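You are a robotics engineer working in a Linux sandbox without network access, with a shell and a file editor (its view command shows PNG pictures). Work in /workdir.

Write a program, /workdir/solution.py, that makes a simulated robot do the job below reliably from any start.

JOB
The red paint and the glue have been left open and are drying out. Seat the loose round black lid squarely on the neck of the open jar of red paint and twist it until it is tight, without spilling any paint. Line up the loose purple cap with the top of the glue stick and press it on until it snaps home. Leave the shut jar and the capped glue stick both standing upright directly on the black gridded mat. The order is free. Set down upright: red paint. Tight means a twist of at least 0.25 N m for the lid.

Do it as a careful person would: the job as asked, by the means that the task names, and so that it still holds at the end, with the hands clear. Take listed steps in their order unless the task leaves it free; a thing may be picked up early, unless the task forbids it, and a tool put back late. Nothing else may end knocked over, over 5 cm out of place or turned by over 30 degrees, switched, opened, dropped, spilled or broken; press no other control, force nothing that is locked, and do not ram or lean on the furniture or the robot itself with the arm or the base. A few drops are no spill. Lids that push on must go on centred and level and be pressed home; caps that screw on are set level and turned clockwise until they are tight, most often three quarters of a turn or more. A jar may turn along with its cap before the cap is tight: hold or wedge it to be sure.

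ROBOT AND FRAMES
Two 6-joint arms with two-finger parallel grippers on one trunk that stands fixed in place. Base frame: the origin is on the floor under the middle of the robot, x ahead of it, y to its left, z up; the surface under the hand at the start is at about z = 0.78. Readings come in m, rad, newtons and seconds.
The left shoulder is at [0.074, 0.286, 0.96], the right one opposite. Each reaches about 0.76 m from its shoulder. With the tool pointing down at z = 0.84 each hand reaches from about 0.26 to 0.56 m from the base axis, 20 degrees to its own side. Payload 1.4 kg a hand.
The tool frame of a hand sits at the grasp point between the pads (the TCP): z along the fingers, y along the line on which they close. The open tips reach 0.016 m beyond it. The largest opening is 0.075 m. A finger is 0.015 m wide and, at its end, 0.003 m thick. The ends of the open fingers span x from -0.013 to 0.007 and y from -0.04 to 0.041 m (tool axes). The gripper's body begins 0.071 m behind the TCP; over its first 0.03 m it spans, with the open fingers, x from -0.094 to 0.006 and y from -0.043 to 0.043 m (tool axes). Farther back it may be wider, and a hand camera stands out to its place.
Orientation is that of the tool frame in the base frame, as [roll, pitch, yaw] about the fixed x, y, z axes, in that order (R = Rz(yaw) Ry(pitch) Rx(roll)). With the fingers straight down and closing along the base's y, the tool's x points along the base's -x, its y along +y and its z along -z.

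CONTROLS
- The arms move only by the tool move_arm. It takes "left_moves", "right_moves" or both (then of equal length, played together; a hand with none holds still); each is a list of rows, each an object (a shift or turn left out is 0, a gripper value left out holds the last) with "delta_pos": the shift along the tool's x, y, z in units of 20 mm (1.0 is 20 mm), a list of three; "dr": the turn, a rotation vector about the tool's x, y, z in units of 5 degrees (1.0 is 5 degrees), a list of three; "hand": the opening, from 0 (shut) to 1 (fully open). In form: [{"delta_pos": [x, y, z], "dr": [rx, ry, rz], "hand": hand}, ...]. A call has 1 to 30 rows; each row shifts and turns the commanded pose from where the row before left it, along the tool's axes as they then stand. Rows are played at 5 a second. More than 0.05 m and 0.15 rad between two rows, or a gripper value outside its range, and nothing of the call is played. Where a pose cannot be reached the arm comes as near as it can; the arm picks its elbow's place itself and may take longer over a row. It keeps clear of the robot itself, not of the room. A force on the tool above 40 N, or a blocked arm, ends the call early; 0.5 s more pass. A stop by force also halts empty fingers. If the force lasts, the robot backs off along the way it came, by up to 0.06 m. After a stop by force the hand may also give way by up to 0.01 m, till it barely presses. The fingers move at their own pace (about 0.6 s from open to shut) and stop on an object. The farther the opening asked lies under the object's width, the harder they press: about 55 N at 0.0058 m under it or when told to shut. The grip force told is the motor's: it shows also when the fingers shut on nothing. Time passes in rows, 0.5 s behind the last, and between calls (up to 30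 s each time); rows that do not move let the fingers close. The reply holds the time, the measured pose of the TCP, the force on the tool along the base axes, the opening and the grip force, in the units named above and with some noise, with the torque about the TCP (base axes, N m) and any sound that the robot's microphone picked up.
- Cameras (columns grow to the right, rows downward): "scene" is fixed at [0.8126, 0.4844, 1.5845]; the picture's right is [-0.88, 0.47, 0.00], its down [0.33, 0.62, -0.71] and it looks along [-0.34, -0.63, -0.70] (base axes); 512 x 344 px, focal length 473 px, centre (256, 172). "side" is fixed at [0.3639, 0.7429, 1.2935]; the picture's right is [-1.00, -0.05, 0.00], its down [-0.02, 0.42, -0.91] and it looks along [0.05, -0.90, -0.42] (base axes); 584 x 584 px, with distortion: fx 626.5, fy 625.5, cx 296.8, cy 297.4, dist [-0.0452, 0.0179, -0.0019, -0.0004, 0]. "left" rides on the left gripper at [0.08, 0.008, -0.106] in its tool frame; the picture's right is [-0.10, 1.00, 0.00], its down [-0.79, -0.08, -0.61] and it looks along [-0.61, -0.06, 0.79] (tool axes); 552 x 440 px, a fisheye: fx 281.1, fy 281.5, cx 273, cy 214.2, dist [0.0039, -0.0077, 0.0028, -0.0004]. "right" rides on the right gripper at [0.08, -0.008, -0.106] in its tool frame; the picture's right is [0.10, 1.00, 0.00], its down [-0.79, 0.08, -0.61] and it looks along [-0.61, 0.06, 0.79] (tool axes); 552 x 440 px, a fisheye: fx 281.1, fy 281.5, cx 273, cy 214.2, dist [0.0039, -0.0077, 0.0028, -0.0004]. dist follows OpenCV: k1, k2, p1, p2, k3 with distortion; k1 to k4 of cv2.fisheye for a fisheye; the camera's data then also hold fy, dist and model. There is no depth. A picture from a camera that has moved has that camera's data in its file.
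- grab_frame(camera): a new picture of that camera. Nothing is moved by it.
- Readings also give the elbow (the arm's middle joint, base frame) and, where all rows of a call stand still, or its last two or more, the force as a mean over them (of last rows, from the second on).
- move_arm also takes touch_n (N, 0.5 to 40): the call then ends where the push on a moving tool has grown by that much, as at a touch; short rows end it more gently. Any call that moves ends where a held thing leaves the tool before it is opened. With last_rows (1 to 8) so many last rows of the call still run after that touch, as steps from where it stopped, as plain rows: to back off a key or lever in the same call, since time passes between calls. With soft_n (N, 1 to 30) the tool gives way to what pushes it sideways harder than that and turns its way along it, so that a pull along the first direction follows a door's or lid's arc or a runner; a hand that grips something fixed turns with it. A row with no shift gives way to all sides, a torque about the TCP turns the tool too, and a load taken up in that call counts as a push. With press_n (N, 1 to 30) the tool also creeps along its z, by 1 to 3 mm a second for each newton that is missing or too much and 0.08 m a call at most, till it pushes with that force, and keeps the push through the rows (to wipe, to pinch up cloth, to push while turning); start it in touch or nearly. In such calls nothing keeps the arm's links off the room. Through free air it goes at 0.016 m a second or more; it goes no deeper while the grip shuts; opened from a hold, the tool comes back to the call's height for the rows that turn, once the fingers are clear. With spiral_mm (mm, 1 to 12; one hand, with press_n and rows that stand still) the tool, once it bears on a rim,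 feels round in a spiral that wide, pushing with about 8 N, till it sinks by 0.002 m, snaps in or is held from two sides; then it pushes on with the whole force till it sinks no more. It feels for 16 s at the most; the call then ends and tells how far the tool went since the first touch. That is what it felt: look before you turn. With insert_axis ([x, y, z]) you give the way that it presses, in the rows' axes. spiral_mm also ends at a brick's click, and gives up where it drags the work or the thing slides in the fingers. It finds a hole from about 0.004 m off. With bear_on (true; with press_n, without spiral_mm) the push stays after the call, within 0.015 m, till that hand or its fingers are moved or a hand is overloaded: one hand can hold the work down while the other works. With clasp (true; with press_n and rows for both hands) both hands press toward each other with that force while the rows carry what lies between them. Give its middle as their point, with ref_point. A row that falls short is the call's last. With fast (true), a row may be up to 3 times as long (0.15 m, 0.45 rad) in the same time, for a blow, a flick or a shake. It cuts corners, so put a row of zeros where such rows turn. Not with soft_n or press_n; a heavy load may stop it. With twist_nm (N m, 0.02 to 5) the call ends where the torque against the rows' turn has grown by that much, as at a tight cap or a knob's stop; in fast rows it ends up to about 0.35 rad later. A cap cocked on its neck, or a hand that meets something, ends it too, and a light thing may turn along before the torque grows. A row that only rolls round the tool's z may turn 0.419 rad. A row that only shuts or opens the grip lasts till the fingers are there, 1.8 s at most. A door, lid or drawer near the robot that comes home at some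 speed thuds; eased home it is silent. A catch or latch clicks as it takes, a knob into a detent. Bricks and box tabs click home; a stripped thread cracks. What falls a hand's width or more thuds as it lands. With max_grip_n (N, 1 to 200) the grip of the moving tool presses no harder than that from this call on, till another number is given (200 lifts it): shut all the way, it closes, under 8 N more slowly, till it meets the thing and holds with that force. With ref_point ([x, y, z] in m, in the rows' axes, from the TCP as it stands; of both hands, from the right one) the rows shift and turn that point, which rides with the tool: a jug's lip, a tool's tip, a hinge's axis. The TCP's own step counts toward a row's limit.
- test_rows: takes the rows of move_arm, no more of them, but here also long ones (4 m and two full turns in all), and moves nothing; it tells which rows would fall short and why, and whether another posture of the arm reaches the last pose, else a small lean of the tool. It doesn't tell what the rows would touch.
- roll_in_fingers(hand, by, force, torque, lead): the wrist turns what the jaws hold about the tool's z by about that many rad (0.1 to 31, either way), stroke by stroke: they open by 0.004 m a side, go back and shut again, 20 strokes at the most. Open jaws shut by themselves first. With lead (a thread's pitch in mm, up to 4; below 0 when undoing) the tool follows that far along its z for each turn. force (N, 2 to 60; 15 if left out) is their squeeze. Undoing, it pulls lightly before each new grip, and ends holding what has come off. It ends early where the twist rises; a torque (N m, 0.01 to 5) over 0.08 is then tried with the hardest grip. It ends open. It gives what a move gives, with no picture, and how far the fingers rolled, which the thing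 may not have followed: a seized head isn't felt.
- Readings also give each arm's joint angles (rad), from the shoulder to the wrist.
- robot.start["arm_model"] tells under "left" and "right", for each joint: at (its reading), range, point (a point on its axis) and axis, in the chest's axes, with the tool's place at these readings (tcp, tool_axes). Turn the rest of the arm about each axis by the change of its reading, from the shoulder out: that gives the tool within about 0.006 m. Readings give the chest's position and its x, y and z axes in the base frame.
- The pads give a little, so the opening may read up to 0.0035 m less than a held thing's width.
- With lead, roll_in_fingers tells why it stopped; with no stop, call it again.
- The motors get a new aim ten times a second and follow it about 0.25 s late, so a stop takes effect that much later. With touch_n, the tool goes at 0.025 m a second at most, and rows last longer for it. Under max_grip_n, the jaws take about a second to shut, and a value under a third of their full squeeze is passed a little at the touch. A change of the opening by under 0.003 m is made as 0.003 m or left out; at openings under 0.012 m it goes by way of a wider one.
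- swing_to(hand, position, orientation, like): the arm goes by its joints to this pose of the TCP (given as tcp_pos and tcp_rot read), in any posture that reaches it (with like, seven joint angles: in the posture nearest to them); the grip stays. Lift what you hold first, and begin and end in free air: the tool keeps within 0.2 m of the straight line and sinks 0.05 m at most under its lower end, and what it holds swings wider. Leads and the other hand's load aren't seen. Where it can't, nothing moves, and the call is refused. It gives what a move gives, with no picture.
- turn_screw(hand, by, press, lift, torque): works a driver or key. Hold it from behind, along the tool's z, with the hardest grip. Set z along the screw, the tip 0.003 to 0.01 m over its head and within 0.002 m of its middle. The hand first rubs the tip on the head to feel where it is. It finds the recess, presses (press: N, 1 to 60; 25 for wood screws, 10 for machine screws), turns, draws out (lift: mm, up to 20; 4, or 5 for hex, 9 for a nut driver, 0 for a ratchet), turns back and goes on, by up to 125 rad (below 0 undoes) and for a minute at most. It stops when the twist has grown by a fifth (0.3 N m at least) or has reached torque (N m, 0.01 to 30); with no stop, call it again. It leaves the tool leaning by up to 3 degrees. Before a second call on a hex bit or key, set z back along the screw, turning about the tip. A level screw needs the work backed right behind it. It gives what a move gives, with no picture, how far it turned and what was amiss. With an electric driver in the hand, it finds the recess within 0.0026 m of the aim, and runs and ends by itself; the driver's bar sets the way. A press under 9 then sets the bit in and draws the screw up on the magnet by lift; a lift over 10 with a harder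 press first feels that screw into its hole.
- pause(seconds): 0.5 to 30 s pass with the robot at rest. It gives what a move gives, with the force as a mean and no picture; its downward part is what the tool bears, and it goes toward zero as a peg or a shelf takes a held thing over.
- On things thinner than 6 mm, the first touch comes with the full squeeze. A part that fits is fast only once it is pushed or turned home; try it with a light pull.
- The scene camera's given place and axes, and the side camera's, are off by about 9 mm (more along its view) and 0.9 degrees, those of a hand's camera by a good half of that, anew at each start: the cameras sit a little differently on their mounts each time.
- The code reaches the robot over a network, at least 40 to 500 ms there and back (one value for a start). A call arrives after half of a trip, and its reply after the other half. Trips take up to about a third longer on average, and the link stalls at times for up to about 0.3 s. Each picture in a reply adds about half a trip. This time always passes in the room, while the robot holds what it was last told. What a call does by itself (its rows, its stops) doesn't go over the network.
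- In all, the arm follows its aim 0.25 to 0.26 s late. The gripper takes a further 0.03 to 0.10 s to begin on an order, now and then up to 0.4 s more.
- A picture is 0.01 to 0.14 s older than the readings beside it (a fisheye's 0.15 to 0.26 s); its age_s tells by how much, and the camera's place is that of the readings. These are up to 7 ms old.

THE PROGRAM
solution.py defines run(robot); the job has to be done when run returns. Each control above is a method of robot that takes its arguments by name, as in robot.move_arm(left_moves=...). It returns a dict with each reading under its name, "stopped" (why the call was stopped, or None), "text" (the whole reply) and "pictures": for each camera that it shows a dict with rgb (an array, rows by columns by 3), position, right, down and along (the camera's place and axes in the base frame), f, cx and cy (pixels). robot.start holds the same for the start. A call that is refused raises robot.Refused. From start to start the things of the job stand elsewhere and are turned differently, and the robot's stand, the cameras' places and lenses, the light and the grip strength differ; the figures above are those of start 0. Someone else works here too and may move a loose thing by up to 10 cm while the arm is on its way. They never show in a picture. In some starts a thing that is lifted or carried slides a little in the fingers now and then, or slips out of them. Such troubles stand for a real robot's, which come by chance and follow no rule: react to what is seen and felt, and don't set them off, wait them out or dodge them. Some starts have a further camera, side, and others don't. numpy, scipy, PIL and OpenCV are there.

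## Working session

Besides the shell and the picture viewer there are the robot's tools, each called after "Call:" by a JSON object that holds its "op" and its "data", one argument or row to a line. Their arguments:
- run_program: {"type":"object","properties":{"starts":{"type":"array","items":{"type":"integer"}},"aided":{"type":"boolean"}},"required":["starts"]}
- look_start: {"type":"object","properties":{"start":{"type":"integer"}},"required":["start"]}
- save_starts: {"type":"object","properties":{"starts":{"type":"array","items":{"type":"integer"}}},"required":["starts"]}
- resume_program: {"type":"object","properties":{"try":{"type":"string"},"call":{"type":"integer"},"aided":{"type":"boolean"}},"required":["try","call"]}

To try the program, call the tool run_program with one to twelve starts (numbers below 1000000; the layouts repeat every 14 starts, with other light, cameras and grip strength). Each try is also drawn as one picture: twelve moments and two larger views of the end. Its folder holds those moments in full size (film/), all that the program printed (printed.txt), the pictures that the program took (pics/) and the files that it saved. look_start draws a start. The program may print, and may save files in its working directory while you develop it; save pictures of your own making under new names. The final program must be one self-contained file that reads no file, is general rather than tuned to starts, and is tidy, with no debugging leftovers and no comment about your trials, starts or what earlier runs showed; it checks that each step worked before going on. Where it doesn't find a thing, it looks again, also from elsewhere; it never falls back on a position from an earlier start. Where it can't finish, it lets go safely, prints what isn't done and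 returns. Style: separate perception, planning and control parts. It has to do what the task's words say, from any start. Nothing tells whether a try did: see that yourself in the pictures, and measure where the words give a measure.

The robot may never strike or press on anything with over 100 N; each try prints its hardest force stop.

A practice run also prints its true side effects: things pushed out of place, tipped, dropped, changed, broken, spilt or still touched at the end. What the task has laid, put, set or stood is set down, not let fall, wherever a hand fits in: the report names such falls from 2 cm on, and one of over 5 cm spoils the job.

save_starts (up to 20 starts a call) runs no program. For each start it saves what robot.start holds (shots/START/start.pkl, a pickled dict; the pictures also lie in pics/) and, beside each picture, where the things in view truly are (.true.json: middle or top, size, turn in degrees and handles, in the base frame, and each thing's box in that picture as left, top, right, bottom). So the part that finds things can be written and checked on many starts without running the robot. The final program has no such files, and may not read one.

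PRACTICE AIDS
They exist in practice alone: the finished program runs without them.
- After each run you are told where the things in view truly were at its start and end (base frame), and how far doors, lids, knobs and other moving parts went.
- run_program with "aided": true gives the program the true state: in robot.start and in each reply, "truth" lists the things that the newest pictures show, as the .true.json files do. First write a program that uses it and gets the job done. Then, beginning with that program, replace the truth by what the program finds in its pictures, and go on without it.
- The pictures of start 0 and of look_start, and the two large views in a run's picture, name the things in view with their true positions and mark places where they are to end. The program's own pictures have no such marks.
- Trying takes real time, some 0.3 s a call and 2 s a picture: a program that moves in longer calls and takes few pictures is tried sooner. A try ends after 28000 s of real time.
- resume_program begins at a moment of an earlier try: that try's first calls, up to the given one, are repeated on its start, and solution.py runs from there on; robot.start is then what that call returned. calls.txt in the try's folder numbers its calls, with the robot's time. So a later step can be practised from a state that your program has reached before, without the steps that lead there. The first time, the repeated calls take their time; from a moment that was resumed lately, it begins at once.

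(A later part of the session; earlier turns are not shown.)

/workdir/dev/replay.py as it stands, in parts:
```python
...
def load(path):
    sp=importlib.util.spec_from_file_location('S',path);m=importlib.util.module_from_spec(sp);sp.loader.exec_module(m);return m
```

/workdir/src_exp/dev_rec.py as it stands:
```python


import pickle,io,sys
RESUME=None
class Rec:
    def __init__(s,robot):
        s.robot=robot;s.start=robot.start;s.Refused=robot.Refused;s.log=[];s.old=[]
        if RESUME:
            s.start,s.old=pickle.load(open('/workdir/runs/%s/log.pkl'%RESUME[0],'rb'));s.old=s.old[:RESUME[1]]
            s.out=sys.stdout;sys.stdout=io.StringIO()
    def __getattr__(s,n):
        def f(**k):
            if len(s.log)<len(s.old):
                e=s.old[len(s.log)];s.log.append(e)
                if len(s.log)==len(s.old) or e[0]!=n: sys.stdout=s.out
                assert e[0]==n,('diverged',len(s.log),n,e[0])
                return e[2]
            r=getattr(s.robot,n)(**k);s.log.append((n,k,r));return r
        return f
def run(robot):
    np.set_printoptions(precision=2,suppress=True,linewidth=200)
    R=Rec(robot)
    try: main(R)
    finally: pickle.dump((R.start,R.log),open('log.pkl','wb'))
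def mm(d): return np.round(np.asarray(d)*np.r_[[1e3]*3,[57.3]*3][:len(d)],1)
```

```bash
cd /workdir && cat src/p5.py
```

```text
# ---------------------------------------------------------------- the job

CARRY_HEIGHT = 0.022
RUN_DOWN_PUSH, RUN_DOWN_SWEEP, RUN_DOWN_TURN = 28.0, np.radians(38), np.radians(300)
TWIST_AIM, TWIST_ENOUGH = 0.5, 0.38     # N m; well over what counts as tight, as the joints' friction blurs the reading


class Handling:
    """Looking for things, taking them and setting them down. Each action checks its outcome and raises Setback."""

    def __init__(self, arms, scene):
        self.arms, self.scene, self.planner = arms, scene, Planner(scene, arms)

    def go(self, arm, goal, opening=WIDEST):
        """Bring an empty hand to these joint readings by a clear way."""
        reachable = arm.kinematics.margin(goal) >= 0
        cost, way = self.planner.route(arm, goal, max(opening, arm.gap)) if reachable else (TOUCH, None)
        if cost >= TOUCH:
            raise Setback(f"the {arm.hand} hand has no clear way")
        arm.travel(way, opening)
        if arm.held_back:
            raise Setback(f"something holds the {arm.hand} hand back")

    def park(self, arm):
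        rest = RAISED - [0.4, 0, 0, 0, 0, 0]
        if np.abs(arm.q - rest).max() > 0.1:
            arm.travel(self.planner.route(arm, rest, arm.gap)[1])
            arm.anchor()

    def make_room_for(self, arm):
        self.park(self.planner.other(arm))

    def look(self, arm):
        """Learn from a new picture where the loose things are and how the held one sits. Returns those shown."""
        picture = arm.look(self.scene.mat)
        if arm.load:
            arm.load.pose = arm.load_pose
        shown = self.scene.update(picture, self.planner.other_balls(arm))
        if arm.load:
            T = slid_to(picture, arm.load.shape, arm.load_pose, arm.aside, self.scene.known([arm.load]))
            if T is not None:
                arm.load.pose, arm.grasp = T, inv(arm.tool) @ T
        return shown

    def view(self, arm, x, y, height, turn):
        """Look from above this point of the table. Returns the things shown."""
        q = over_point(arm, np.array([x, y, TABLE_Z + height]), turn)
        if q is None:
            return []
        self.make_room_for(arm)
        self.go(arm, q)
        return self.look(arm)

    def view_of(self, thing):
        """Look, with the nearer hand, at where the thing was last seen."""
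        x, y, _ = thing.point(0)
        return self.view(self.arms[int(y < 0)], np.clip(x - 0.06, 0.27, 0.52), y, 0.16, 0)

    def calibrate(self):
        """Show each hand's camera the mat's grid from several sides."""
        edge, middle = self.scene.mat[0, 3] - MAT_HALF[0], self.scene.mat[1, 3]
        for arm in self.arms:
            for ahead, aside, height, turn in ((0.05, 0.13, 0.125, 0), (0.02, 0.03, 0.115, 0.4),
                                               (-0.04, 0.15, 0.12, -0.3), (-0.14, 0.1, 0.16, 0)):
                self.view(arm, edge + ahead, middle + arm.side * aside, height, arm.side * turn)

    def find(self, *things):
        """Look from one place after another until none of these things is lost."""
        for thing in things:
            if thing.lost and thing.pose is not None:
                self.view_of(thing)
        for arm in self.arms:
            for x, y, turn in ((0.33, 0.1, 0), (0.26, 0.05, 0.5), (0.45, 0.1, 0.3), (0.45, 0.3, -0.3), (0.3, 0.3, 0)):
                if any(thing.lost for thing in things):
                    self.view(arm, x, arm.side * y, 0.16, arm.side * turn)
        for thing in things:
            if thing.lost:
                raise Setback(f"the {thing.name} is nowhere to be seen")

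    def expect(self, arm, thing, leeway):
        """Look again at a thing that should be within leeway of where it was last seen."""
        before = thing.point(thing.grip_height)
        if thing not in self.look(arm) and not thing.inverted:      # a dark hollow spoils the outline from near by
            self.scene.lose(thing)
        if thing.lost or np.linalg.norm(thing.point(thing.grip_height) - before) > leeway:
            raise Setback(f"the {thing.name} is not where it was")

    def reach(self, arm, thing, height, azimuth, tilt, opening):
        """Bring the open fingers round a standing thing, steering by the hand's camera."""
        def aim():
            return grasp_pose(thing.point(height), azimuth, tilt)

        self.go(arm, arm.calibration.joints(stand_off(aim())), opening)
        self.expect(arm, thing, 0.018)
        if np.isinf(self.planner.crowding(body_balls(arm, arm.q, opening, aim()), self.scene.stack(thing))):
            raise Setback(f"something is in the way at the {thing.name}")
        arm.glide(raised(aim(), 0.003), step=0.008)
        self.centre_on(arm, thing, height, azimuth, tilt)

    def centre_on(self, arm, thing, height, azimuth, tilt):
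        self.expect(arm, thing, 0.009)
        if arm.settle(grasp_pose(thing.point(height), azimuth, tilt), 0.001) > 0.005:
            raise Setback(f"the {arm.hand} hand does not get round the {thing.name}")

    def close_on(self, arm, thing, width):
        arm.set_fingers(0.0)
        if not -0.005 < arm.gap - width < 0.003:
            raise Setback(f"the {arm.hand} fingers did not close on the {thing.name}")

    def take(self, arm, thing):
        self.close_on(arm, thing, thing.width)
        grasp = between_pads(inv(arm.tool) @ thing.pose)
        picture = arm.look(self.scene.mat)
        thing.pose = gripped_at(picture, thing.shape, arm.tool @ grasp, arm.aside, self.scene.known([thing]))
        arm.load, arm.grasp, thing.held, thing.strayed = thing, inv(arm.tool) @ thing.pose, True, False

    def release(self, arm):
        thing, arm.load = arm.load, None
        thing.pose, thing.held, thing.seen_from = arm.load_pose, False, np.inf
        arm.set_fingers(opening_for(thing))

    def withdraw(self, arm):
        arm.glide(stand_off(arm.tool), step=0.01)

    def grip(self, thing, plan):
        self.make_room_for(plan.arm)
        self.reach(plan.arm, thing, thing.grip_height, plan.pick, plan.tilt, opening_for(thing))
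        self.take(plan.arm, thing)

    def lift(self, arm):
        arm.glide(raised(arm.tool, CARRY_HEIGHT), step=0.008)
        self.look(arm)

    def bring(self, arm, foot, azimuth, on_side=False):
        way = self.planner.carry_way(arm, arm.carrying(foot, azimuth, on_side))
        if way is None:
            raise Setback(f"there is no clear way for the {arm.load.name}")
        arm.glide(*way)

    def set_down(self, arm, foot, azimuth, on_side):
        """Lower the held thing onto the ground at this point, let go and see that it stays."""
        thing = arm.load
        self.look(arm)
        T = arm.carrying(foot, azimuth, on_side)
        if self.planner.path_cost(arm, [arm.calibration.joints(raised(T, 0.009))], opening_for(thing), thing) >= TOUCH:
            raise Setback(f"the place for the {thing.name} is taken")
        arm.glide(raised(T, 0.005), step=0.005)
        arm.glide(raised(T, -0.003), step=0.002)
        if arm.tool[2, 3] > T[2, 3] + 0.002:
            arm.bear(3)
        self.release(arm)
        thing.pose = self.scene.resting(thing.shape, thing.pose)
        self.withdraw(arm)
        self.expect(arm, thing, 0.015)

    def move(self, thing, places, on_side=False):
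        """Stand or lay a thing, held already or not, at the best of these places."""
        plan = self.planner.transfer(thing, places, on_side=on_side)
        if plan is None:
            raise self.cramped(f"no hand could move the {thing.name}", thing)
        thing.times_moved += 1
        if not thing.held:
            self.grip(thing, plan)
            self.lift(plan.arm)
            plan = self.planner.transfer(thing, places, on_side=on_side) or plan
        self.bring(plan.arm, np.r_[plan.foot[:2], TABLE_Z + CARRY_HEIGHT], plan.put, on_side)
        self.set_down(plan.arm, plan.foot, plan.put, on_side)

    def find_standing(self, *things):
        """Find these things, and bring any that has tumbled back onto its foot, a quarter turn at a time.

        A top that is stood up may turn out to be upside down, hence the second round."""
        self.find(*things)
        for thing in things * 2:
            places = self.planner.free_places(thing, False, (thing.point(0) + MIDDLE) / 2, 14)
            if thing.inverted and not thing.perched:
                self.move(thing, places, on_side=True)
                thing.pose, thing.inverted = thing.shape.end_for_end(thing.pose), False
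            if thing.lying and self.planner.transfer(thing, places) is None:
                self.move(thing, places, on_side=True)
            if not thing.upright and not thing.perched:
                self.move(thing, places)

    def make_space(self, *wanted):
        """Move one thing that is out of easy reach, or hems in a wanted one, to a roomy place."""
        def distance(a, b):
            return np.linalg.norm((a.point(0) - b.point(0))[:2])

        near = [t for t in self.scene.things
                if t not in wanted and not t.lost and any(distance(t, w) < 0.12 for w in wanted)]
        far_first = sorted(wanted, key=lambda t: -np.linalg.norm(t.point(0) - MIDDLE))
        for thing in sorted(near + far_first, key=lambda t: t.times_moved):
            places = [(cost, foot) for cost, foot in self.planner.free_places(thing, False, MIDDLE, 14)
                      if np.linalg.norm(foot - thing.point(0)) > 0.05]
            if self.planner.transfer(thing, places) is not None:
                return self.move(thing, places)

    def cramped(self, trouble, *things):
        """Make space for the next try, if the hands are free. Returns the setback that ends this one."""
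        if not any(arm.load for arm in self.arms):
            self.make_space(*things)
        return Setback(trouble)

    def put_back(self, arm):
        """Get rid of the held thing without letting it fall."""
        thing, foot = arm.load, arm.load_pose[:3, 3]
        if foot[2] < self.scene.ground.height(foot) + 0.005:
            return self.release(arm)
        arm.glide(raised(arm.tool, 0.018 if foot[2] > TABLE_Z + 0.04 else 0.003), step=0.005)
        self.look(arm)
        self.move(thing, self.planner.free_places(thing, False, foot, 14) + self.planner.free_places(thing, True, foot))

    def lay_down(self, arm):
        """Lower the held thing, right where it is, onto whatever is under it and let go."""
        thing = arm.load
        with contextlib.suppress(Setback):
            for _ in range(25):
                aim = arm.calibration.tool(arm.command)
                lower = arm.calibration.joints(raised(aim, -0.006))
                if lower is None or aim[2, 3] < arm.tool[2, 3] - 0.012:
                    break
                arm.play([lower] * 2)
            arm.relax()
        self.release(arm)
        self.scene.lose(thing)

    def clear_hands(self, with_care):
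        """Whatever was going on, end with both hands empty and out of the way."""
        for arm in self.arms:
            if arm.load_gone:
                thing, arm.load = arm.load, None
                thing.pose, thing.held = self.scene.standing(arm.tool[:3, 3]), False
                self.scene.lose(thing)
        for arm in sorted(self.arms, key=lambda a: -a.tool[2, 3]):
            arm.relax()
            if arm.load:
                self.put_back(arm) if with_care else self.lay_down(arm)
            if arm.tool[2, 3] < TABLE_Z + 0.12:
                arm.set_fingers(min(WIDEST, arm.gap + 0.012))
                arm.glide(stand_off(arm.tool), step=0.01)
        for arm in self.arms:
            self.park(arm)


class Job(Handling):
    """The steps of the job, and the order in which they are taken and taken up again."""

    def __init__(self, arms, scene):
        super().__init__(arms, scene)
        self.full_pushes, self.run_down_turn, self.tight = 0, 0.0, False

    def plan_mating(self, top, base, seat):
        self.find_standing(base, top)
        plan = self.planner.transfer(top, [(0, base.point(seat))], base)
        if plan is None:
            raise self.cramped(f"no hand could bring the {top.name} to the {base.name}", top, base)
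        return plan

    def lower_onto(self, arm, base, edge, offset, azimuth):
        """Hold the top level just over this edge of its base, this far off the middle, and lower it gently."""
        def over():
            return arm.carrying(base.point(edge.height) + offset + UP * 0.0038, azimuth)

        arm.glide(over(), step=0.004)
        self.expect(arm, base, 0.008)
        if arm.settle(over(), 0.0003) > 0.003:
            arm.settle(over(), 0.0003)
        arm.glide(raised(arm.tool, -self.depth_left(arm, base, base.shape.height - 0.009)), step=0.002)

    @staticmethod
    def depth_left(arm, base, height):
        """How far the held top's rim is over this height on its base."""
        return arm.load_pose[2, 3] - base.point(height)[2]

    def mate(self, top, base, seat, edges, push):
        """Put a top on its base and push it; where it is caught on an edge, try a little aside. Returns the arm."""
        plan = self.plan_mating(top, base, seat)
        arm, perched = plan.arm, top.perched
        self.grip(top, plan)
        if top.inverted:
            raise Setback(f"the {top.name} is upside down")
        if not perched:
            self.lift(arm)
            self.bring(arm, base.point(base.shape.height + 0.016), plan.put)
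            self.expect(arm, base, 0.015)
            self.lower_onto(arm, base, edges[0], np.zeros(3), plan.put)
        aim, offset = Aim(arm.aside, plan.tilt, edges[-1].play), np.zeros(3)
        for tries in range(12):
            if self.depth_left(arm, base, edges[0].height) > -0.0035:
                edge = edges[0]
                if top.tumbled and tries > 4 and not aim.too_low:
                    top.inverted = True
                    break
            else:
                edge = edges[-1]
                if push(arm, tries):
                    return arm
                aim.too_low.append(0.0006 - self.depth_left(arm, base, edge.height))
            aim.caught_at(offset, edge.play)
            offset = aim.best()
            self.lower_onto(arm, base, edge, offset, plan.put)
        raise Setback(f"the {top.name} does not go onto the {base.name}")

    def push_cap(self, arm, tries):
        """Push the held cap harder and harder till it snaps. Returns False where it rests on the edge of the neck."""
        for force in (8, 13, 18, 24, 30):
            arm.bear(force)
            if arm.heard_snap:
                arm.bear(min(force + 3, 20))
                break
            caught = self.depth_left(arm, self.scene.stick, STICK_NECK.height) > -0.0025 - 0.00025 * force
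            if caught and force >= (13 if tries < 5 else 18):
                arm.bear(0)
                return arm.heard_snap
        else:
            self.full_pushes += 1
        arm.bear(0)
        return True

    def cap_glue(self):
        stick, cap = self.scene.stick, self.scene.cap
        arm = self.mate(cap, stick, CAP_HOME, [GLUE_TOP, STICK_NECK], self.push_cap)
        self.release(arm)
        self.note_snap()
        self.withdraw(arm)
        self.expect(arm, stick, 0.015)
        if not stick.closed:
            raise Setback("the cap did not snap")

    def note_snap(self):
        """The cap is home once it has been heard to snap, or has twice gone no deeper under the hardest push."""
        stick, cap = self.scene.stick, self.scene.cap
        if not stick.closed and (any(arm.heard_snap for arm in self.arms) or self.full_pushes > 1):
            self.scene.join(stick, cap, CAPPED_STICK)
            for arm in self.arms:
                if arm.load is cap:
                    arm.load, arm.grasp, stick.held = stick, arm.grasp @ pose(np.eye(3), -UP * CAP_HOME), True

    @staticmethod
    def push_lid(arm, _):
        arm.bear(8)
        arm.bear(0)
        return True

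    def seat_lid(self):
        jar, lid = self.scene.jar, self.scene.lid
        arm = self.mate(lid, jar, LID_START, [JAR_RIM], self.push_lid)
        self.release(arm)
        self.withdraw(arm)
        if not self.scene.top_shows(arm.look(self.scene.mat), lid):
            self.scene.lose(lid)
            raise Setback("the lid does not sit on the jar")
        self.scene.join(jar, lid, lidded_jar(LID_START))

    def run_down(self):
        """Turn the lid down its thread with one hand, pushing so that the table holds the jar."""
        jar = self.scene.jar
        self.find_standing(jar)
        plan = self.planner.transfer(jar, [(0, jar.point(0))], sweep=RUN_DOWN_SWEEP)
        if plan is None:
            raise self.cramped("no hand could turn the lid", jar)
        arm, azimuth = plan.arm, plan.put + RUN_DOWN_SWEEP
        self.make_room_for(arm)
        self.reach(arm, jar, jar.grip_height, azimuth, plan.tilt, opening_for(jar))
        while True:
            self.take(arm, jar)
            arm.bear(RUN_DOWN_PUSH)
            start, centre = arm.tool, arm.load_pose[:3, 3]
            path = [arm.calibration.joints(turned(start, centre, -angle))
                    for angle in np.linspace(0, 2 * RUN_DOWN_SWEEP, 17)[1:]]
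            arm.play([arm.loaded(q, centre, RUN_DOWN_PUSH, 0.15) for q in path if q is not None])
            self.run_down_turn += 2 * RUN_DOWN_SWEEP
            jar.shape = lidded_jar(np.interp(self.run_down_turn, [0, RUN_DOWN_TURN], [LID_START, LID_HOME]))
            arm.bear(0)
            self.release(arm)
            if self.run_down_turn >= RUN_DOWN_TURN:
                break
            again = grasp_pose(jar.point(jar.grip_height), azimuth, plan.tilt)
            arm.glide(turned(again, jar.point(0), -RUN_DOWN_SWEEP), again, step=0.02)
            self.centre_on(arm, jar, jar.grip_height, azimuth, plan.tilt)
        self.withdraw(arm)
        self.expect(arm, jar, 0.015)

    def tighten(self):
        """One hand holds the jar's body while the other twists the lid until both feel it tight."""
        jar = self.scene.jar
        self.find_standing(jar)
        cost, plan = self.planner.two_hands(jar, jar.point(0))
        if cost > 3:
            places = [(extra + self.planner.two_hands(jar, foot)[0], foot)
                      for extra, foot in self.planner.free_places(jar, False, MIDDLE, 14)]
            if min((c for c, _ in places), default=np.inf) < cost - 0.5:
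                self.move(jar, places)
                cost, plan = self.planner.two_hands(jar, jar.point(0))
        if plan is None:
            raise self.cramped("there was no room for both hands at the jar", jar)
        holder, turner, azimuth = plan
        self.make_room_for(holder)
        self.reach(holder, jar, HOLD_HEIGHT, azimuth, HOLD_TILT, WIDEST)
        self.close_on(holder, jar, 2 * JAR.radius)
        self.reach(turner, jar, jar.grip_height, azimuth + TURN_FROM, TURN_TILT, TURN_OPENING)
        for _ in range(14):
            self.close_on(turner, jar, jar.width)
            self.tight = self.twist(holder, turner, jar.point(jar.grip_height)) >= TWIST_ENOUGH
            turner.relax()
            turner.set_fingers(TURN_OPENING)
            if self.tight:
                break
            turner.glide(grasp_pose(jar.point(jar.grip_height), azimuth + TURN_FROM, TURN_TILT))
            self.centre_on(turner, jar, jar.grip_height, azimuth + TURN_FROM, TURN_TILT)
        self.withdraw(turner)
        self.park(turner)
        holder.set_fingers(WIDEST)
        self.withdraw(holder)
        self.expect(holder, jar, 0.015)
        if not self.tight:
            raise Setback("the lid does not get tight")

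    def twist(self, holder, turner, centre):
        """One clockwise stroke of the turning hand. Returns the highest twist that the two hands felt."""
        start, offset, peak = turner.tool, turner.command - turner.q, 0.0
        for angle in np.linspace(0, TURN_TO - TURN_FROM, 13)[1:]:
            q = turner.calibration.joints(turned(start, centre, angle))
            if q is None:
                break
            turner.play([q + offset] * 2)
            holder.take_in(turner.reply)
            peak = max(peak, (turner.twist_felt(centre) - holder.twist_felt(centre)) / 2)
            if peak >= TWIST_AIM:
                break
        return peak

    def on_mat(self, thing):
        """Whether the thing has been set down well within the mat's rim and has stayed there."""
        if thing.lost or thing.strayed:
            return False
        return self.scene.ground.inset(thing.point(0)) > thing.shape.radius + 0.026

    def put_on_mat(self, thing):
        self.find_standing(thing)
        self.move(thing, self.planner.free_places(thing, True, thing.point(0)))

    def glue_steps(self):
        """What is still to be done about the glue, each with the step that does it."""
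        stick = self.scene.stick
        steps = [(stick.closed, "press the cap onto the glue stick", self.cap_glue),
                 (self.on_mat(stick), "stand the glue stick on the mat", lambda: self.put_on_mat(stick))]
        return [(text, step) for done, text, step in steps if not done]

    def paint_steps(self):
        """What is still to be done about the paint, each with the step that does it."""
        jar = self.scene.jar
        steps = [(jar.closed, "seat the lid on the jar", self.seat_lid),
                 (self.tight or self.run_down_turn >= RUN_DOWN_TURN, "run the lid down", self.run_down),
                 (self.tight, "twist the lid tight", self.tighten),
                 (self.on_mat(jar), "stand the jar on the mat", lambda: self.put_on_mat(jar))]
        return [(text, step) for done, text, step in steps if not done]

    def inspect(self):
        """See once more that what was stood on the mat is still there, and leave the hands clear."""
        for thing in (self.scene.jar, self.scene.stick):
            if self.on_mat(thing) and thing not in self.view_of(thing):
                self.scene.lose(thing)
        for arm in self.arms:
            self.park(arm)

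    def attempt(self, step):
        """Take a step; after a setback, clear the hands. Returns whether the step went well."""
        try:
            if any(arm.load for arm in self.arms):
                raise Setback("a hand is still full")
            step()
            return True
        except Setback as setback:
            print(f"Setback: {setback}.")
            self.planner.shun()
        for tries in range(6):
            try:
                self.note_snap()
                self.clear_hands(with_care=tries < 3)
                break
            except Setback as setback:
                print(f"Setback while clearing the hands: {setback}.")
        return False

    def run(self):
        """Work through the job. Returns what is left undone."""
        self.attempt(self.calibrate)
        for _ in range(3):
            for steps in (self.glue_steps, self.paint_steps):
                setbacks = 0
                for _ in range(10):
                    if steps() and setbacks < 3:
                        setbacks += not self.attempt(steps()[0][1])
            self.attempt(self.inspect)
            undone = [text for text, _ in self.glue_steps() + self.paint_steps()]
            if not undone:
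                break
        return undone


def get_bearings(robot, arms):
    """With the hands high over the table, find the mat and how each camera sits on its hand. Returns the mat's pose."""
    mat = find_mat([Picture(data) for data in robot.start["pictures"].values()])
    for x, y, turn in ((0.26, 0.26, 0), (0.27, 0.16, 0.35), (0.3, 0.34, -0.35), (0.24, 0.2, -0.5), (0.36, 0.2, 0.6)):
        for arm in arms:
            q = over_point(arm, np.array([x, arm.side * y, TABLE_Z + 0.17]), arm.side * turn)
            if q is not None and (mat is None or not arm.mount_known):
                with contextlib.suppress(Setback):      # a look from where the hand got to does as well
                    arm.travel([q], WIDEST)
                arm.find_mount()
        if mat is None:
            scene_picture = Picture(robot.grab_frame(camera="scene")["pictures"]["scene"])
            mat = find_mat([scene_picture] + [arm.finger_pictures[-1] for arm in arms])
    if mat is None:
        raise Setback("the mat is nowhere to be seen")
    return mat


def run(robot):
    arms = [Arm(robot, hand) for hand in ("left", "right")]
    try:
        undone = Job(arms, Scene(get_bearings(robot, arms))).run()
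    except Setback as setback:
        undone = [f"the whole job, as {setback}"]
    if undone:
        print(f"Not done: {'; '.join(undone)}.")
    else:
        print("Done: jar and glue stick are shut and stand on the mat.")
```

```bash
cd /workdir && grep -n -B12 -A8 "left the tool" runs/039_start1043/dev.txt | cut -c1-200; cat runs/031_start63/printed.txt; grep -n "left the tool" runs/*/printed.txt | cut -c1-160
```

```text
112-> 179 find paint jar
113-> 179 move paint jar <8>
114-  = 179 transfer (left 0.454 -1.023 [0.5  0.06 0.79] -0.499) 0.1s
115-> 181 reach left paint jar 0.058 -1.023 0.454 0.067
116-  look 184 l lock 1.0/0.1 | jar +159/85/86/100 e[-0.1 1.5 -0.0] | stick +63/64/86/100 e[0.3 0.9 -0.2]
117-  look 186 l lock 1.5/0.2 | jar +188/82/92/100 e[0.2 1.1 -0.3] | stick +74/70/88/100 e[0.3 0.9 -0.2]
118-  settle 3 [0.1 -1.3 -3.5] -> [0.4 -0.8 -1.3 -0.3 -0.2 0.0]
119-> 189 take left paint jar
120-> 191 lift left
121-  look 193 l lock 0.7/0.2 | jar* 152>152/150 e[0.7 0.6 -0.0] t1/1 | stick +75/68/86/100 e[0.3 0.9 -0.2]
122-  = 193 transfer (left None None [0.5  0.06 0.79] -0.499) 0.0s
123-> 193 bring left [0.5  0.06 0.8 ] -0.499 False
124:   !! 194 move_arm stopped in row 10 (left hand): the held thing left the tool; the commanded pose is now the measured one ['stopped in row 10 (left hand): the held thing left the tool; the comman
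125:Setback: the left arm stopped: stopped in row 10 (left hand): the held thing left the tool; the commanded pose is now the measured one.
126-> 194 clear_hands
127-> 201 find paint jar
128-  look 203 r lock 0.7/0.1 | jar +88/75/88/100 +102/86/89/100 e[-0.5 0.4 0.0] | stick +71/86/91/100 e[0.3 0.9 -0.2]
129-> 203 move paint jar <8>
130-  = 203 transfer (left 0.454 -1.492 [0.5  0.06 0.79] -0.499) 0.2s
131-> 205 reach left paint jar 0.058 -1.492 0.454 0.067
132-  look 208 l lock 0.5/0.2 | jar +141/73/76/100 +143/74/76/100 +144/74/75/100 e[0.1 1.2 -0.0] | stick +71/65/84/100 e[0.3 0.9 -0.2]
133-  look 210 l lock 0.8/0.2 | jar +155/68/70/100 +154/68/70/100 +152/66/69/100 e[0.4 1.0 -0.0] | stick +78/63/88/100 e[0.3 0.9 -0.2]
134-  settle 5 [3.5 -1.6 -2.2] -> [-0.4 0.1 0.6 -0.3 0.2 0.0]
135-> 215 take left paint jar
136-> 217 lift left
137-  look 219 l lock 0.4/0.1 | jar* 130>125/126 e[1.2 1.3 0.2] t1/1 | stick +77/62/86/100 e[0.3 0.9 -0.2]
138-  = 219 transfer (left None None [0.5  0.06 0.79] -0.499) 0.0s
139-> 219 bring left [0.5  0.06 0.8 ] -0.499 False
140:   !! 220 move_arm stopped in row 10 (left hand): the held thing left the tool; the commanded pose is now the measured one ['stopped in row 10 (left hand): the held thing left the tool; the comman
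141:Setback: the left arm stopped: stopped in row 10 (left hand): the held thing left the tool; the commanded pose is now the measured one.
142-> 220 clear_hands
143-> 227 find paint jar
144-  look 229 r lock 1.0/0.2 | jar +93/79/89/100 +104/88/90/100 e[0.2 -0.3 0.0] | stick +71/85/89/100 e[0.3 0.9 -0.2]
145-> 229 move paint jar <8>
146-  = 229 transfer (left 0.454 -0.387 [0.5  0.06 0.79] -0.499) 0.2s
147-> 231 reach left paint jar 0.058 -0.387 0.454 0.067
148-  look 234 l lock 0.3/0.2 | jar +140/75/87/100 +141/75/87/100 +144/77/87/100 e[0.4 0.4 -0.1] | stick +67/71/88/100 e[0.3 0.9 -0.2]
149-  look 236 l lock 0.6/0.2 | jar +163/71/89/100 +165/72/89/100 +167/74/88/100 e[0.5 0.1 -0.2] | stick +66/61/87/100 e[0.3 0.9 -0.2]
Setback: the left arm stopped: stopped in row 15 (left hand): the held thing left the tool; the commanded pose is now the measured one.
Done: jar and glue stick are shut and stand on the mat.
runs/022_start19/printed.txt:7:Setback: the left arm stopped: stopped in row 14 (left hand): the held thing left the tool; the commanded pose is now the measure
runs/027_start43/printed.txt:1:Setback: the left arm stopped: stopped in row 11 (left hand): the held thing left the tool; the commanded pose
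runs/030_start50/printed.txt:7:Setback: the left arm stopped: stopped in row 7 (left hand): the held thing left the tool; the commanded pose 
runs/031_start63/printed.txt:1:Setback: the left arm stopped: stopped in row 15 (left hand): the held thing left the tool; the commanded pose is now the measure
runs/039_start1043/printed.txt:1:Setback: the left arm stopped: stopped in row 10 (left hand): the held thing left the tool; the commanded pose
runs/039_start1043/printed.txt:2:Setback: the left arm stopped: stopped in row 10 (left hand): the held thing left the tool; the commanded pose
runs/039_start77/printed.txt:1:Setback: the left arm stopped: stopped in row 17 (left hand): the held thing left the tool; the commanded pose
```

```bash
cd /workdir && cat src/p4.py
```

```text
# ---------------------------------------------------------------- control

class Setback(Exception):
    """A step did not go as planned."""


class Arm:
    """One arm, moved to true poses and seen through its own camera."""

    STIFFNESS = np.array([80.0, 80, 80, 10, 10, 10])    # N m per rad
    TRAIL = np.array([3, 8, 7, 5, 4, 4]) * 1e-3         # how far each joint stays behind its command, rad

    def __init__(self, robot, hand):
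        self.robot, self.hand = robot, hand
        self.side = 1 if hand == "left" else -1
        self.kinematics = Kinematics(robot.start, hand)
        self.read_pose(robot.start)
        self.command = self.q.copy()
        self.load = self.grasp = None       # the thing held, and its pose in the tool frame
        self.mount_known = self.heard_snap = False
        self.finger_pictures = [Picture(robot.start["pictures"][hand])]
        self.calibration = Calibration(self.kinematics, inv(self.reading) @ self.finger_pictures[0].T)

    def take_in(self, reply):
        before = self.q
        self.read_pose(reply)
        self.calibration.moved(self.q - before)
        self.heard_snap |= "snap" in reply["text"]

    def read_pose(self, reply):
        self.reply = reply
        self.reading = pose(Rotation.from_euler("xyz", self.read("tcp_rot")).as_matrix(), self.read("tcp_pos"))
        self.q = self.kinematics.joints(self.reading)
        if self.q is None:
            self.q = self.read("joint angles")[JOINTS]
        self.gap = float(self.read("finger_gap"))

    def read(self, name):
        return np.array(self.reply[f"{self.hand}_{name}"])

    @property
    def tool(self):
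        return self.calibration.tool(self.q)

    @property
    def aside(self):
        """The line along which the fingers close."""
        return self.tool[:3, 1]

    @property
    def load_pose(self):
        return self.tool @ self.grasp

    @property
    def tilt(self):
        """The tilt of the hand at which the held thing is upright."""
        return np.arctan2(-self.grasp[0, 2], -self.grasp[2, 2])

    @property
    def load_gone(self):
        return self.load is not None and self.gap < self.load.width - 0.008

    @property
    def held_back(self):
        """Whether the hand is farther from its command than friction and sag explain."""
        miss = difference(self.kinematics.tool(self.command), self.reading)
        return np.linalg.norm(miss[:3]) > 0.017 or np.linalg.norm(miss[3:]) > 0.05

    def grab(self):
        return Picture(self.robot.grab_frame(camera=self.hand)["pictures"][self.hand])

    def find_mount(self):
        """Try, with one more picture of the open fingers, to learn how the camera sits on the hand."""
        self.finger_pictures.append(self.grab())
        mount = mount_from_fingertips(self.finger_pictures, self.calibration.mount, self.gap)
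        if mount is not None:
            self.calibration.mount, self.mount_known = mount, True

    def look(self, mat):
        """A new picture with its true pose; it also improves the calibration."""
        picture = self.grab()
        hide_gripper(picture, self.calibration.mount, self.gap, 3)
        self.calibration.observe(picture, self.q, mat)
        return picture

    def rows_to(self, command, last):
        """The rows that take the commanded pose from that of the last joint command to that of this one."""
        step = inv(self.kinematics.tool(last)) @ self.kinematics.tool(command)
        shift, turn = step[:3, 3], rotvec(step[:3, :3])
        if np.linalg.norm(shift) > 0.045 or np.linalg.norm(turn) > 0.14:
            return self.rows_to((last + command) / 2, last) + self.rows_to(command, (last + command) / 2)
        return [(command, {"delta_pos": (shift / 0.02).tolist(), "dr": (np.degrees(turn) / 5).tolist()})]

    def play(self, commands, opening=None):
        """Send these joint commands, one a row."""
        steps = [step for pair in zip(commands, [self.command] + commands) for step in self.rows_to(*pair)]
        fingers = {} if opening is None else {"hand": opening / WIDEST}
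        for first in range(0, len(steps), 30):
            rows = [{**row, **fingers} for _, row in steps[first:first + 30]]
            try:
                self.take_in(self.robot.move_arm(**{self.hand + "_moves": rows}))
            except self.robot.Refused as refusal:
                raise Setback(f"the {self.hand} arm refused a move: {refusal}")
            self.command = steps[first + len(rows) - 1][0]
            if self.reply["stopped"] or "out of reach" in self.reply["text"]:
                self.command = self.q.copy()
                raise Setback(f"the {self.hand} arm stopped: {self.reply['stopped'] or 'out of reach'}")
            if self.load_gone:
                raise Setback(f"the {self.load.name} slipped out of the fingers")

    def anchor(self):
        """Give the command once more as an absolute pose, in case the robot has shortened some of the rows' steps."""
        T = self.kinematics.tool(self.command)
        with contextlib.suppress(self.robot.Refused):
            self.take_in(self.robot.swing_to(hand=self.hand, position=T[:3, 3].tolist(),
                                             orientation=Rotation.from_matrix(T[:3, :3]).as_euler("xyz").tolist(),
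                                             like=np.insert(self.command, 2, 0).tolist()))

    def follow(self, path, opening=None, still=1):
        """Move through these joint readings, leading each joint by what it trails.

        A joint that rests a little past its limit may move, as long as it goes no farther out."""
        least = min(0.0, self.kinematics.margin(self.q)) - 0.001
        if any(q is None or self.kinematics.margin(q) < least for q in path):
            raise Setback(f"the {self.hand} arm cannot reach that far")
        path = np.array([self.q] + list(path))
        lead = self.TRAIL * np.tanh((path[1:] - path[np.maximum(np.arange(len(path) - 1) - 2, 0)]) / 0.004)
        commands = list(path[1:] + lead)
        self.play(commands + commands[-1:] * still, opening)

    def travel(self, corners, opening=None):
        """Go through these joint waypoints, turning all joints evenly."""
        path = [self.q]
        for goal in corners:
            tools = [self.kinematics.tool(q) for q in np.linspace(path[-1], goal, 9)]
            moves = np.array([difference(a, b) for a, b in zip(tools[1:], tools)])
            length = 8 * max(np.linalg.norm(moves[:, :3], axis=1).max(), np.linalg.norm(moves[:, 3:], axis=1).max() / 4)
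            parts = (1 - np.cos(np.linspace(0, np.pi, 3 + int(length / 0.019))[1:])) / 2
            path += list(path[-1] + (goal - path[-1]) * parts[:, None])
        self.follow(path[1:], opening, still=2)

    def glide(self, *corners, step=0.015, opening=None):
        """Go through these tool poses along straight lines."""
        poses = [T for a, b in zip((self.tool,) + corners, corners) for T in line(a, b, step)]
        self.follow([self.calibration.joints(T) for T in poses], opening)

    def settle(self, T, tolerance):
        """Creep up on pose T, the last bit with the light wrist joints alone. Returns what is left, in m."""
        for _ in range(7):
            miss, goal = difference(T, self.tool), self.calibration.joints(T)
            near = np.linalg.norm(miss[:2]) < 0.0025 and abs(miss[2]) < 0.0022 and np.linalg.norm(miss[3:]) < 0.02
            push = self.command - self.q
            if goal is None or np.abs(push).max() > 0.05 or (near and np.linalg.norm(miss[:2]) < tolerance):
                break
            wanted = goal - self.q
            if near:
                weight = np.array([1, 1, 0.25])
                rates = self.twist_rates(self.q, T[:3, 3])[:3, 3:5]
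                wanted = np.r_[0, 0, 0, np.linalg.lstsq(rates * weight[:, None], miss[:3] * weight, rcond=None)[0], 0]
            way = np.sign(wanted) * (np.abs(wanted) > (0.0006 if near else 0.002))
            push = np.where(way, way * np.maximum(way * push, 0.7 * self.TRAIL) + 0.55 * wanted, 0.6 * push)
            self.play([self.q + push] * 3)
        return np.linalg.norm(difference(T, self.tool)[:3])

    def relax(self):
        """Take all push off the hand."""
        self.play([(self.command + self.q) / 2, self.q, self.q])

    def set_fingers(self, opening):
        self.play([(self.command + self.q) / 2] * 3, opening)

    def twist_rates(self, q, point):
        """How a point on the tool moves and turns with each joint."""
        _, axes, points = self.kinematics.chain(q)
        correction = self.calibration.tool(q) @ inv(self.kinematics.tool(q))
        axes, points = axes @ correction[:3, :3].T, apply(correction, points)
        return np.vstack([np.cross(axes, point - points).T, axes.T])

    def loaded(self, q, point, force, torque=0.0):
        """The command with which the soft joints, held at q, push the point down and twist it clockwise."""
        return q + self.twist_rates(q, point).T @ [0, 0, -force, 0, 0, -torque] / self.STIFFNESS

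    def bear(self, force, rows=4):
        """Push the held thing straight down with this force."""
        goal = self.loaded(self.q, self.load_pose[:3, 3], force)
        self.play(list(np.linspace(self.command, goal, rows + 1)[1:]) + [goal] * 2)

    def twist_felt(self, centre):
        """The torque on the hand about the upright through centre."""
        return self.read("moment")[2] + cross(self.tool[:3, 3] - centre, self.read("ft_force"))[2]

    def carrying(self, foot, azimuth, on_side=False):
        """The tool pose that stands or lays the held thing on this point, as nearly as the hand's bulk allows."""
        shape, R = self.load.shape, tool_axes(azimuth, self.tilt)
        pitch = self.tilt - putting(shape, self.tilt, foot, on_side)[1]
        R = rot(cross(R @ self.grasp[:3, 2], UP)) @ R @ rot([0, pitch, 0])
        overhang = R @ self.grasp[:3, 2] * [1, 1, 0]
        origin = foot + UP * shape.radius * abs(np.sin(pitch)) - overhang * shape.grip_height
        return pose(R, origin - R @ self.grasp[:3, 3])
```

```bash
cd /workdir && sed -n 1,134p src/dev_rec.py; grep -n -E "^ *(188|189|190|191|192|193)\b" runs/039_start77/calls.txt | cut -c1-300
```

```text
import pickle,io,sys,time,traceback
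RESUME=None
MAXCALLS=600
DROP=[]
SHIFT=0
class Rec:
    def __init__(s,robot):
        s.robot=robot;s.start=robot.start;s.Refused=robot.Refused;s.log=[];s.old=[]
        if RESUME:
            s.start,s.old=pickle.load(open('/workdir/runs/%s/log.pkl'%RESUME[0],'rb'));s.old=s.old[:RESUME[1]]
    def __getattr__(s,n):
        def f(**k):
            if len(s.log)<len(s.old):
                e=s.old[len(s.log)];s.log.append(e)
                assert e[0]==n,('diverged',len(s.log),n,e[0])
                return e[2]
            if _D.get('row') and n=='move_arm':
                i,h=_D.pop('row');list(k.values())[0][i]['hand']=h
            if len(s.log)>MAXCALLS: raise RuntimeError('call cap')
            r=getattr(s.robot,n)(**k);s.log.append((n,k,r))
            x=[l for l in r['text'].split('\n') if l and not l.startswith(('t:','left','right','chest','stops so far'))]
            if n!='grab_frame' and (x or r.get('stopped')): print('   !!',len(s.log),n,r.get('stopped'),x)
            return r
        return f
def mm(d): return ' '.join('%.1f'%v for v in np.asarray(d)*np.r_[[1e3]*3,[57.3]*3][:len(d)]).join('[]')
_R=[None];_C=[];_G=[None]
_TN={'paint jar':'brick red paint jar','glue stick':'glue stick','lid':'lid','cap':'glue stick cap'}
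_H={'paint jar':.029,'glue stick':.0398,'lid':.0064,'cap':.0128}
def _short(v):
    if isinstance(v,Thing): return v.name
    if isinstance(v,Arm): return v.hand
    if isinstance(v,Picture): return ''
    if isinstance(v,float): return '%.3f'%v
    if isinstance(v,np.ndarray): return str(np.round(v[:3,3] if v.ndim==2 else v,3))
    if isinstance(v,list): return '<%d>'%len(v)
    if isinstance(v,tuple): return '('+' '.join(_short(x) for x in v[:6])+')'
    return str(v)
def _wrap(cls,name,after=False):
    f=getattr(cls,name)
    def g(s,*a,**k):
        if not after: print('>',len(_R[0].log),name,*map(_short,a))
        t=time.process_time();r=f(s,*a,**k)
        if after: print('  =',len(_R[0].log),name,_short(r),'%.1fs'%(time.process_time()-t))
        return r
    setattr(cls,name,g)
for _n in 'calibrate find reach take release move lay_down cap_glue seat_lid run_down tighten set_down bring clear_hands put_back make_space inspect tip_over lift'.split():
    if hasattr(Job,_n): _wrap(Job,_n)
_wrap(Planner,'transfer',True);_wrap(Job,'twist',True);_wrap(Scene,'top_shows',True);_wrap(Job,'push_cap',True)
_fp,_ag=fit_pose,agreement
def confirm(picture,shape,guess,others,*a,_c=confirm):
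    global fit_pose,agreement
    v=[]
    def fit_pose(*a,**k): r=_fp(*a,**k);v.extend(r[1:3]);return r
    def agreement(*a,**k): r=_ag(*a,**k);v.extend(r);return r
    T=_c(picture,shape,guess,others,*a);fit_pose,agreement=_fp,_ag
    _C.append((shape,T is not None,v[-4:],guess,T));return T
def pose_from_grid(picture,mat,doubt,_f=pose_from_grid):
    r=_f(picture,mat,doubt);d=None if r is None else difference(r[0],picture.T)
    _G[0]='nolock' if r is None else 'lock %.1f/%.1f'%(1e3*np.linalg.norm(d[:3]),57.3*np.linalg.norm(d[3:]));return r
_S=['']
def slid_to(*a,_f=slid_to):
    global fit_pose
    v=[]
    def fit_pose(*a,**k): r=_fp(*a,**k);v.append(r);return r
    T=_f(*a);fit_pose=_fp;_S[0]='%d>%d/%d%s'%(v[0][1],v[1][1],v[2][1],'' if T is None else ' SLIP %s'%mm(difference(T,a[2])));return T
def _look(s,arm,_f=Job.look):
    del _C[:];t0=time.process_time();shown=_f(s,arm);R=_R[0]
    th={t['name']:t for t in R.log[-1][2].get('truth',[])};m=[t for t in R.start.get('truth',[]) if t['name']=='glass craft mat'];o=[]
    for t in s.scene.things:
        c=[c for c in _C if c[0] is t.shape and c[2][3]>.1]
        if not c and not t.lost and not t.held: continue
        x=t.name.split()[-1]+('*' if t.held else '')+('?' if t.lost else '')+('INV' if t.inverted else '')
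        for k in c[:1]+sorted([k for k in c[1:] if k[1]],key=lambda k:-k[4].support)[:2]: x+=' %s%s%d/%.0f/%.0f/%.0f'%('+' if k[1] else '-','L' if abs(k[3][2,2])<.3 else '',k[2][0],k[2][1]*100,k[2][2]*100,k[2][3]*100)
        if t.held: x+=' '+_S[0]
        if (t in shown or t.held) and m and _TN[t.name] in th:
            tr=th[_TN[t.name]];e=apply(inv(s.scene.mat),t.point(_H[t.name]))-(np.array(tr['centre'])-np.r_[m[0].get('centre',m[0].get('top'))[:2],MAT_Z])
            x+=' e%s'%mm(e)+(' t%.0f/%s'%(np.degrees(np.arccos(t.pose[2,2])),tr.get('tilt')) if t.pose[2,2]<.9995 or tr.get('tilt') else '')
        o.append(x)
    print('  look',len(R.log),arm.hand[0],_G[0],'|',' | '.join(o))
    return shown
Job.look=_look
def _bear(s,force,*a,_f=Arm.bear):
    _f(s,force,*a);print('  bear',len(_R[0].log),force,'z %.1f'%((s.load_pose[2,3]-TABLE_Z)*1e3),s.read('ft_force'),'gap %.1f'%(s.gap*1e3))
Arm.bear=_bear
def _settle(s,T,tol,_f=Arm.settle):
    n=len(_R[0].log);b=mm(difference(T,s.tool)[:3]);r=_f(s,T,tol);print('  settle',len(_R[0].log)-n,b,'->',mm(difference(T,s.tool)));return r
Arm.settle=_settle
def _lo(s,arm,base,edge,offset,az,_f=Job.lower_onto):
    _f(s,arm,base,edge,offset,az);A=level_axes(arm.aside)
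    print('  lower',len(_R[0].log),arm.load.name,'tilt %.0f edge %.1f aim'%(np.degrees(arm.tilt),edge.height*1e3),mm(A@offset),'got',mm(A@(arm.load_pose[:3,3]-base.point(edge.height))))
Job.lower_onto=_lo
def _fm(s,_f=Arm.find_mount):
    b=s.calibration.mount;_f(s);print('  mount',s.hand,s.mount_known,mm(difference(s.calibration.mount,b)))
Arm.find_mount=_fm
_D={}
def _bring(s,arm,*a,_f=Job.bring):
    if arm.load.name in _D['todo']: _D['todo'].remove(arm.load.name);_D['armed']=True
    _f(s,arm,*a)
Job.bring=_bring
def _play(s,commands,opening=None,_f=Arm.play):
    if not _D.pop('armed',False): return _f(s,commands,opening)
    k=int(_D['rng'].integers(2,max(3,min(len(commands)-2,26))));_D['row']=(k,min(1,(s.gap+.01)/.075));print('INJECT',s.load.name,k,len(commands))
    _f(s,commands[:k+4]);_f(s,[s.command]*4,0.0)
Arm.play=_play
def _shifter(name,pick):
    f=getattr(Job,name)
    def g(s,*a):
        rng=_D['rng']
        if name in _D['shift'] and not any(x.load for x in s.arms):
            _D['shift'].remove(name);c=pick(s.scene,*a);t=c[int(rng.integers(len(c)))]
            for _ in range(200):
                an=rng.uniform(0,6.28);d=rng.uniform(.03,.1)*np.array([np.cos(an),np.sin(an),0]);p=t.point(0)+d
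                if .31<p[0]<.49 and s.scene.ground.inset(p)<-.035 and all(sh.distance(T,p)>t.shape.radius+.015 for sh,T in s.scene.known([t])):
                    t.pose=pose(t.pose[:3,:3],p);print('INJECT shift',name,t.name,mm(d));break
        return f(s,*a)
    setattr(Job,name,g)
for _n,_p in dict(cap_glue=lambda s:[s.cap,s.stick],seat_lid=lambda s:[s.lid,s.jar],run_down=lambda s:[s.jar],tighten=lambda s:[s.jar],put_on_mat=lambda s,t:[t]).items(): _shifter(_n,_p)
def run(robot,_f=run):
    _D.update(todo=list(DROP),rng=np.random.default_rng(int(robot.start['pictures']['scene']['rgb'][::7,::7].sum())))
    _D['shift']=list(_D['rng'].permutation('cap_glue seat_lid run_down tighten put_on_mat'.split())[:SHIFT]) if SHIFT else []
    np.set_printoptions(precision=2,suppress=True,linewidth=200)
    fake=type(robot).__name__=='Fake';real=sys.stdout
    if not fake: sys.stdout=open('dev.txt','w')
    R=_R[0]=Rec(robot)
    try: _f(R)
    except Exception: print(traceback.format_exc()[-1500:]);print('CRASH',traceback.format_exc()[-300:],file=real)
    finally:
        print('END',len(R.log))
        if not fake:
            pickle.dump((R.start,R.log),open('log.pkl','wb'));sys.stdout.close();sys.stdout=real
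            for l in open('dev.txt'):
                if l.startswith(('Setback','Not','Done','INJECT')): print(l.strip()[:110])
188:188 405.4 s grab_frame
189:189 408.1 s move_arm
190:190 408.5 s grab_frame
191:191 413.8 s move_arm
192:192 415.3 s move_arm
193:193 416.8 s move_arm
```

```bash
cd /workdir && cat > dev/slips.py <<'E'
import pickle,sys,glob,numpy as np
np.set_printoptions(precision=3,suppress=True,linewidth=200)
for d in sys.argv[1:]:
    try: s,log=pickle.load(open(d+'/log.pkl','rb'))
    except Exception as e: print(d,'no log');continue
    for i,(n,k,r) in enumerate(log):
        if r.get('stopped') and 'left the tool' in r['stopped']:
            h='left' if '(left' in r['stopped'] else 'right'
            p=log[i-1][2]
            print(d,i+1,r['stopped'][:30],'rows',len(list(k.values())[0]))
            print('  before',np.array(p[h+'_tcp_pos']),p[h+'_finger_gap'],p[h+'_grasp_force'],p[h+'_ft_force'],p['t'])
            print('  after ',np.array(r[h+'_tcp_pos']),r[h+'_finger_gap'],r[h+'_grasp_force'],r[h+'_ft_force'],r['t'])
            print('  ',[l for l in r['text'].split('\n') if not l.startswith(('t:','left','right','chest'))])
            for j in range(i-1,min(i+10,len(log))):
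                for t in log[j][2].get('truth',[]):
                    if 'jar' in t['name'] or 'mat' in t['name'] and j==i-1: print('    ',j+1,{a:b for a,b in t.items() if a in('name','centre','top','tilt','size')})
E
python3 dev/slips.py runs/039_start77 runs/039_start1043 runs/027_start43 runs/022_start19 runs/030_start50
```

```text
runs/039_start77 191 stopped in row 17 (left hand): rows 30Traceback (most recent call last):
  File "/workdir/dev/slips.py", line 11, in <module>
    print('  before',np.array(p[h+'_tcp_pos']),p[h+'_finger_gap'],p[h+'_grasp_force'],p[h+'_ft_force'],p['t'])
                              ~^^^^^^^^^^^^^^
KeyError: 'left_tcp_pos'
```

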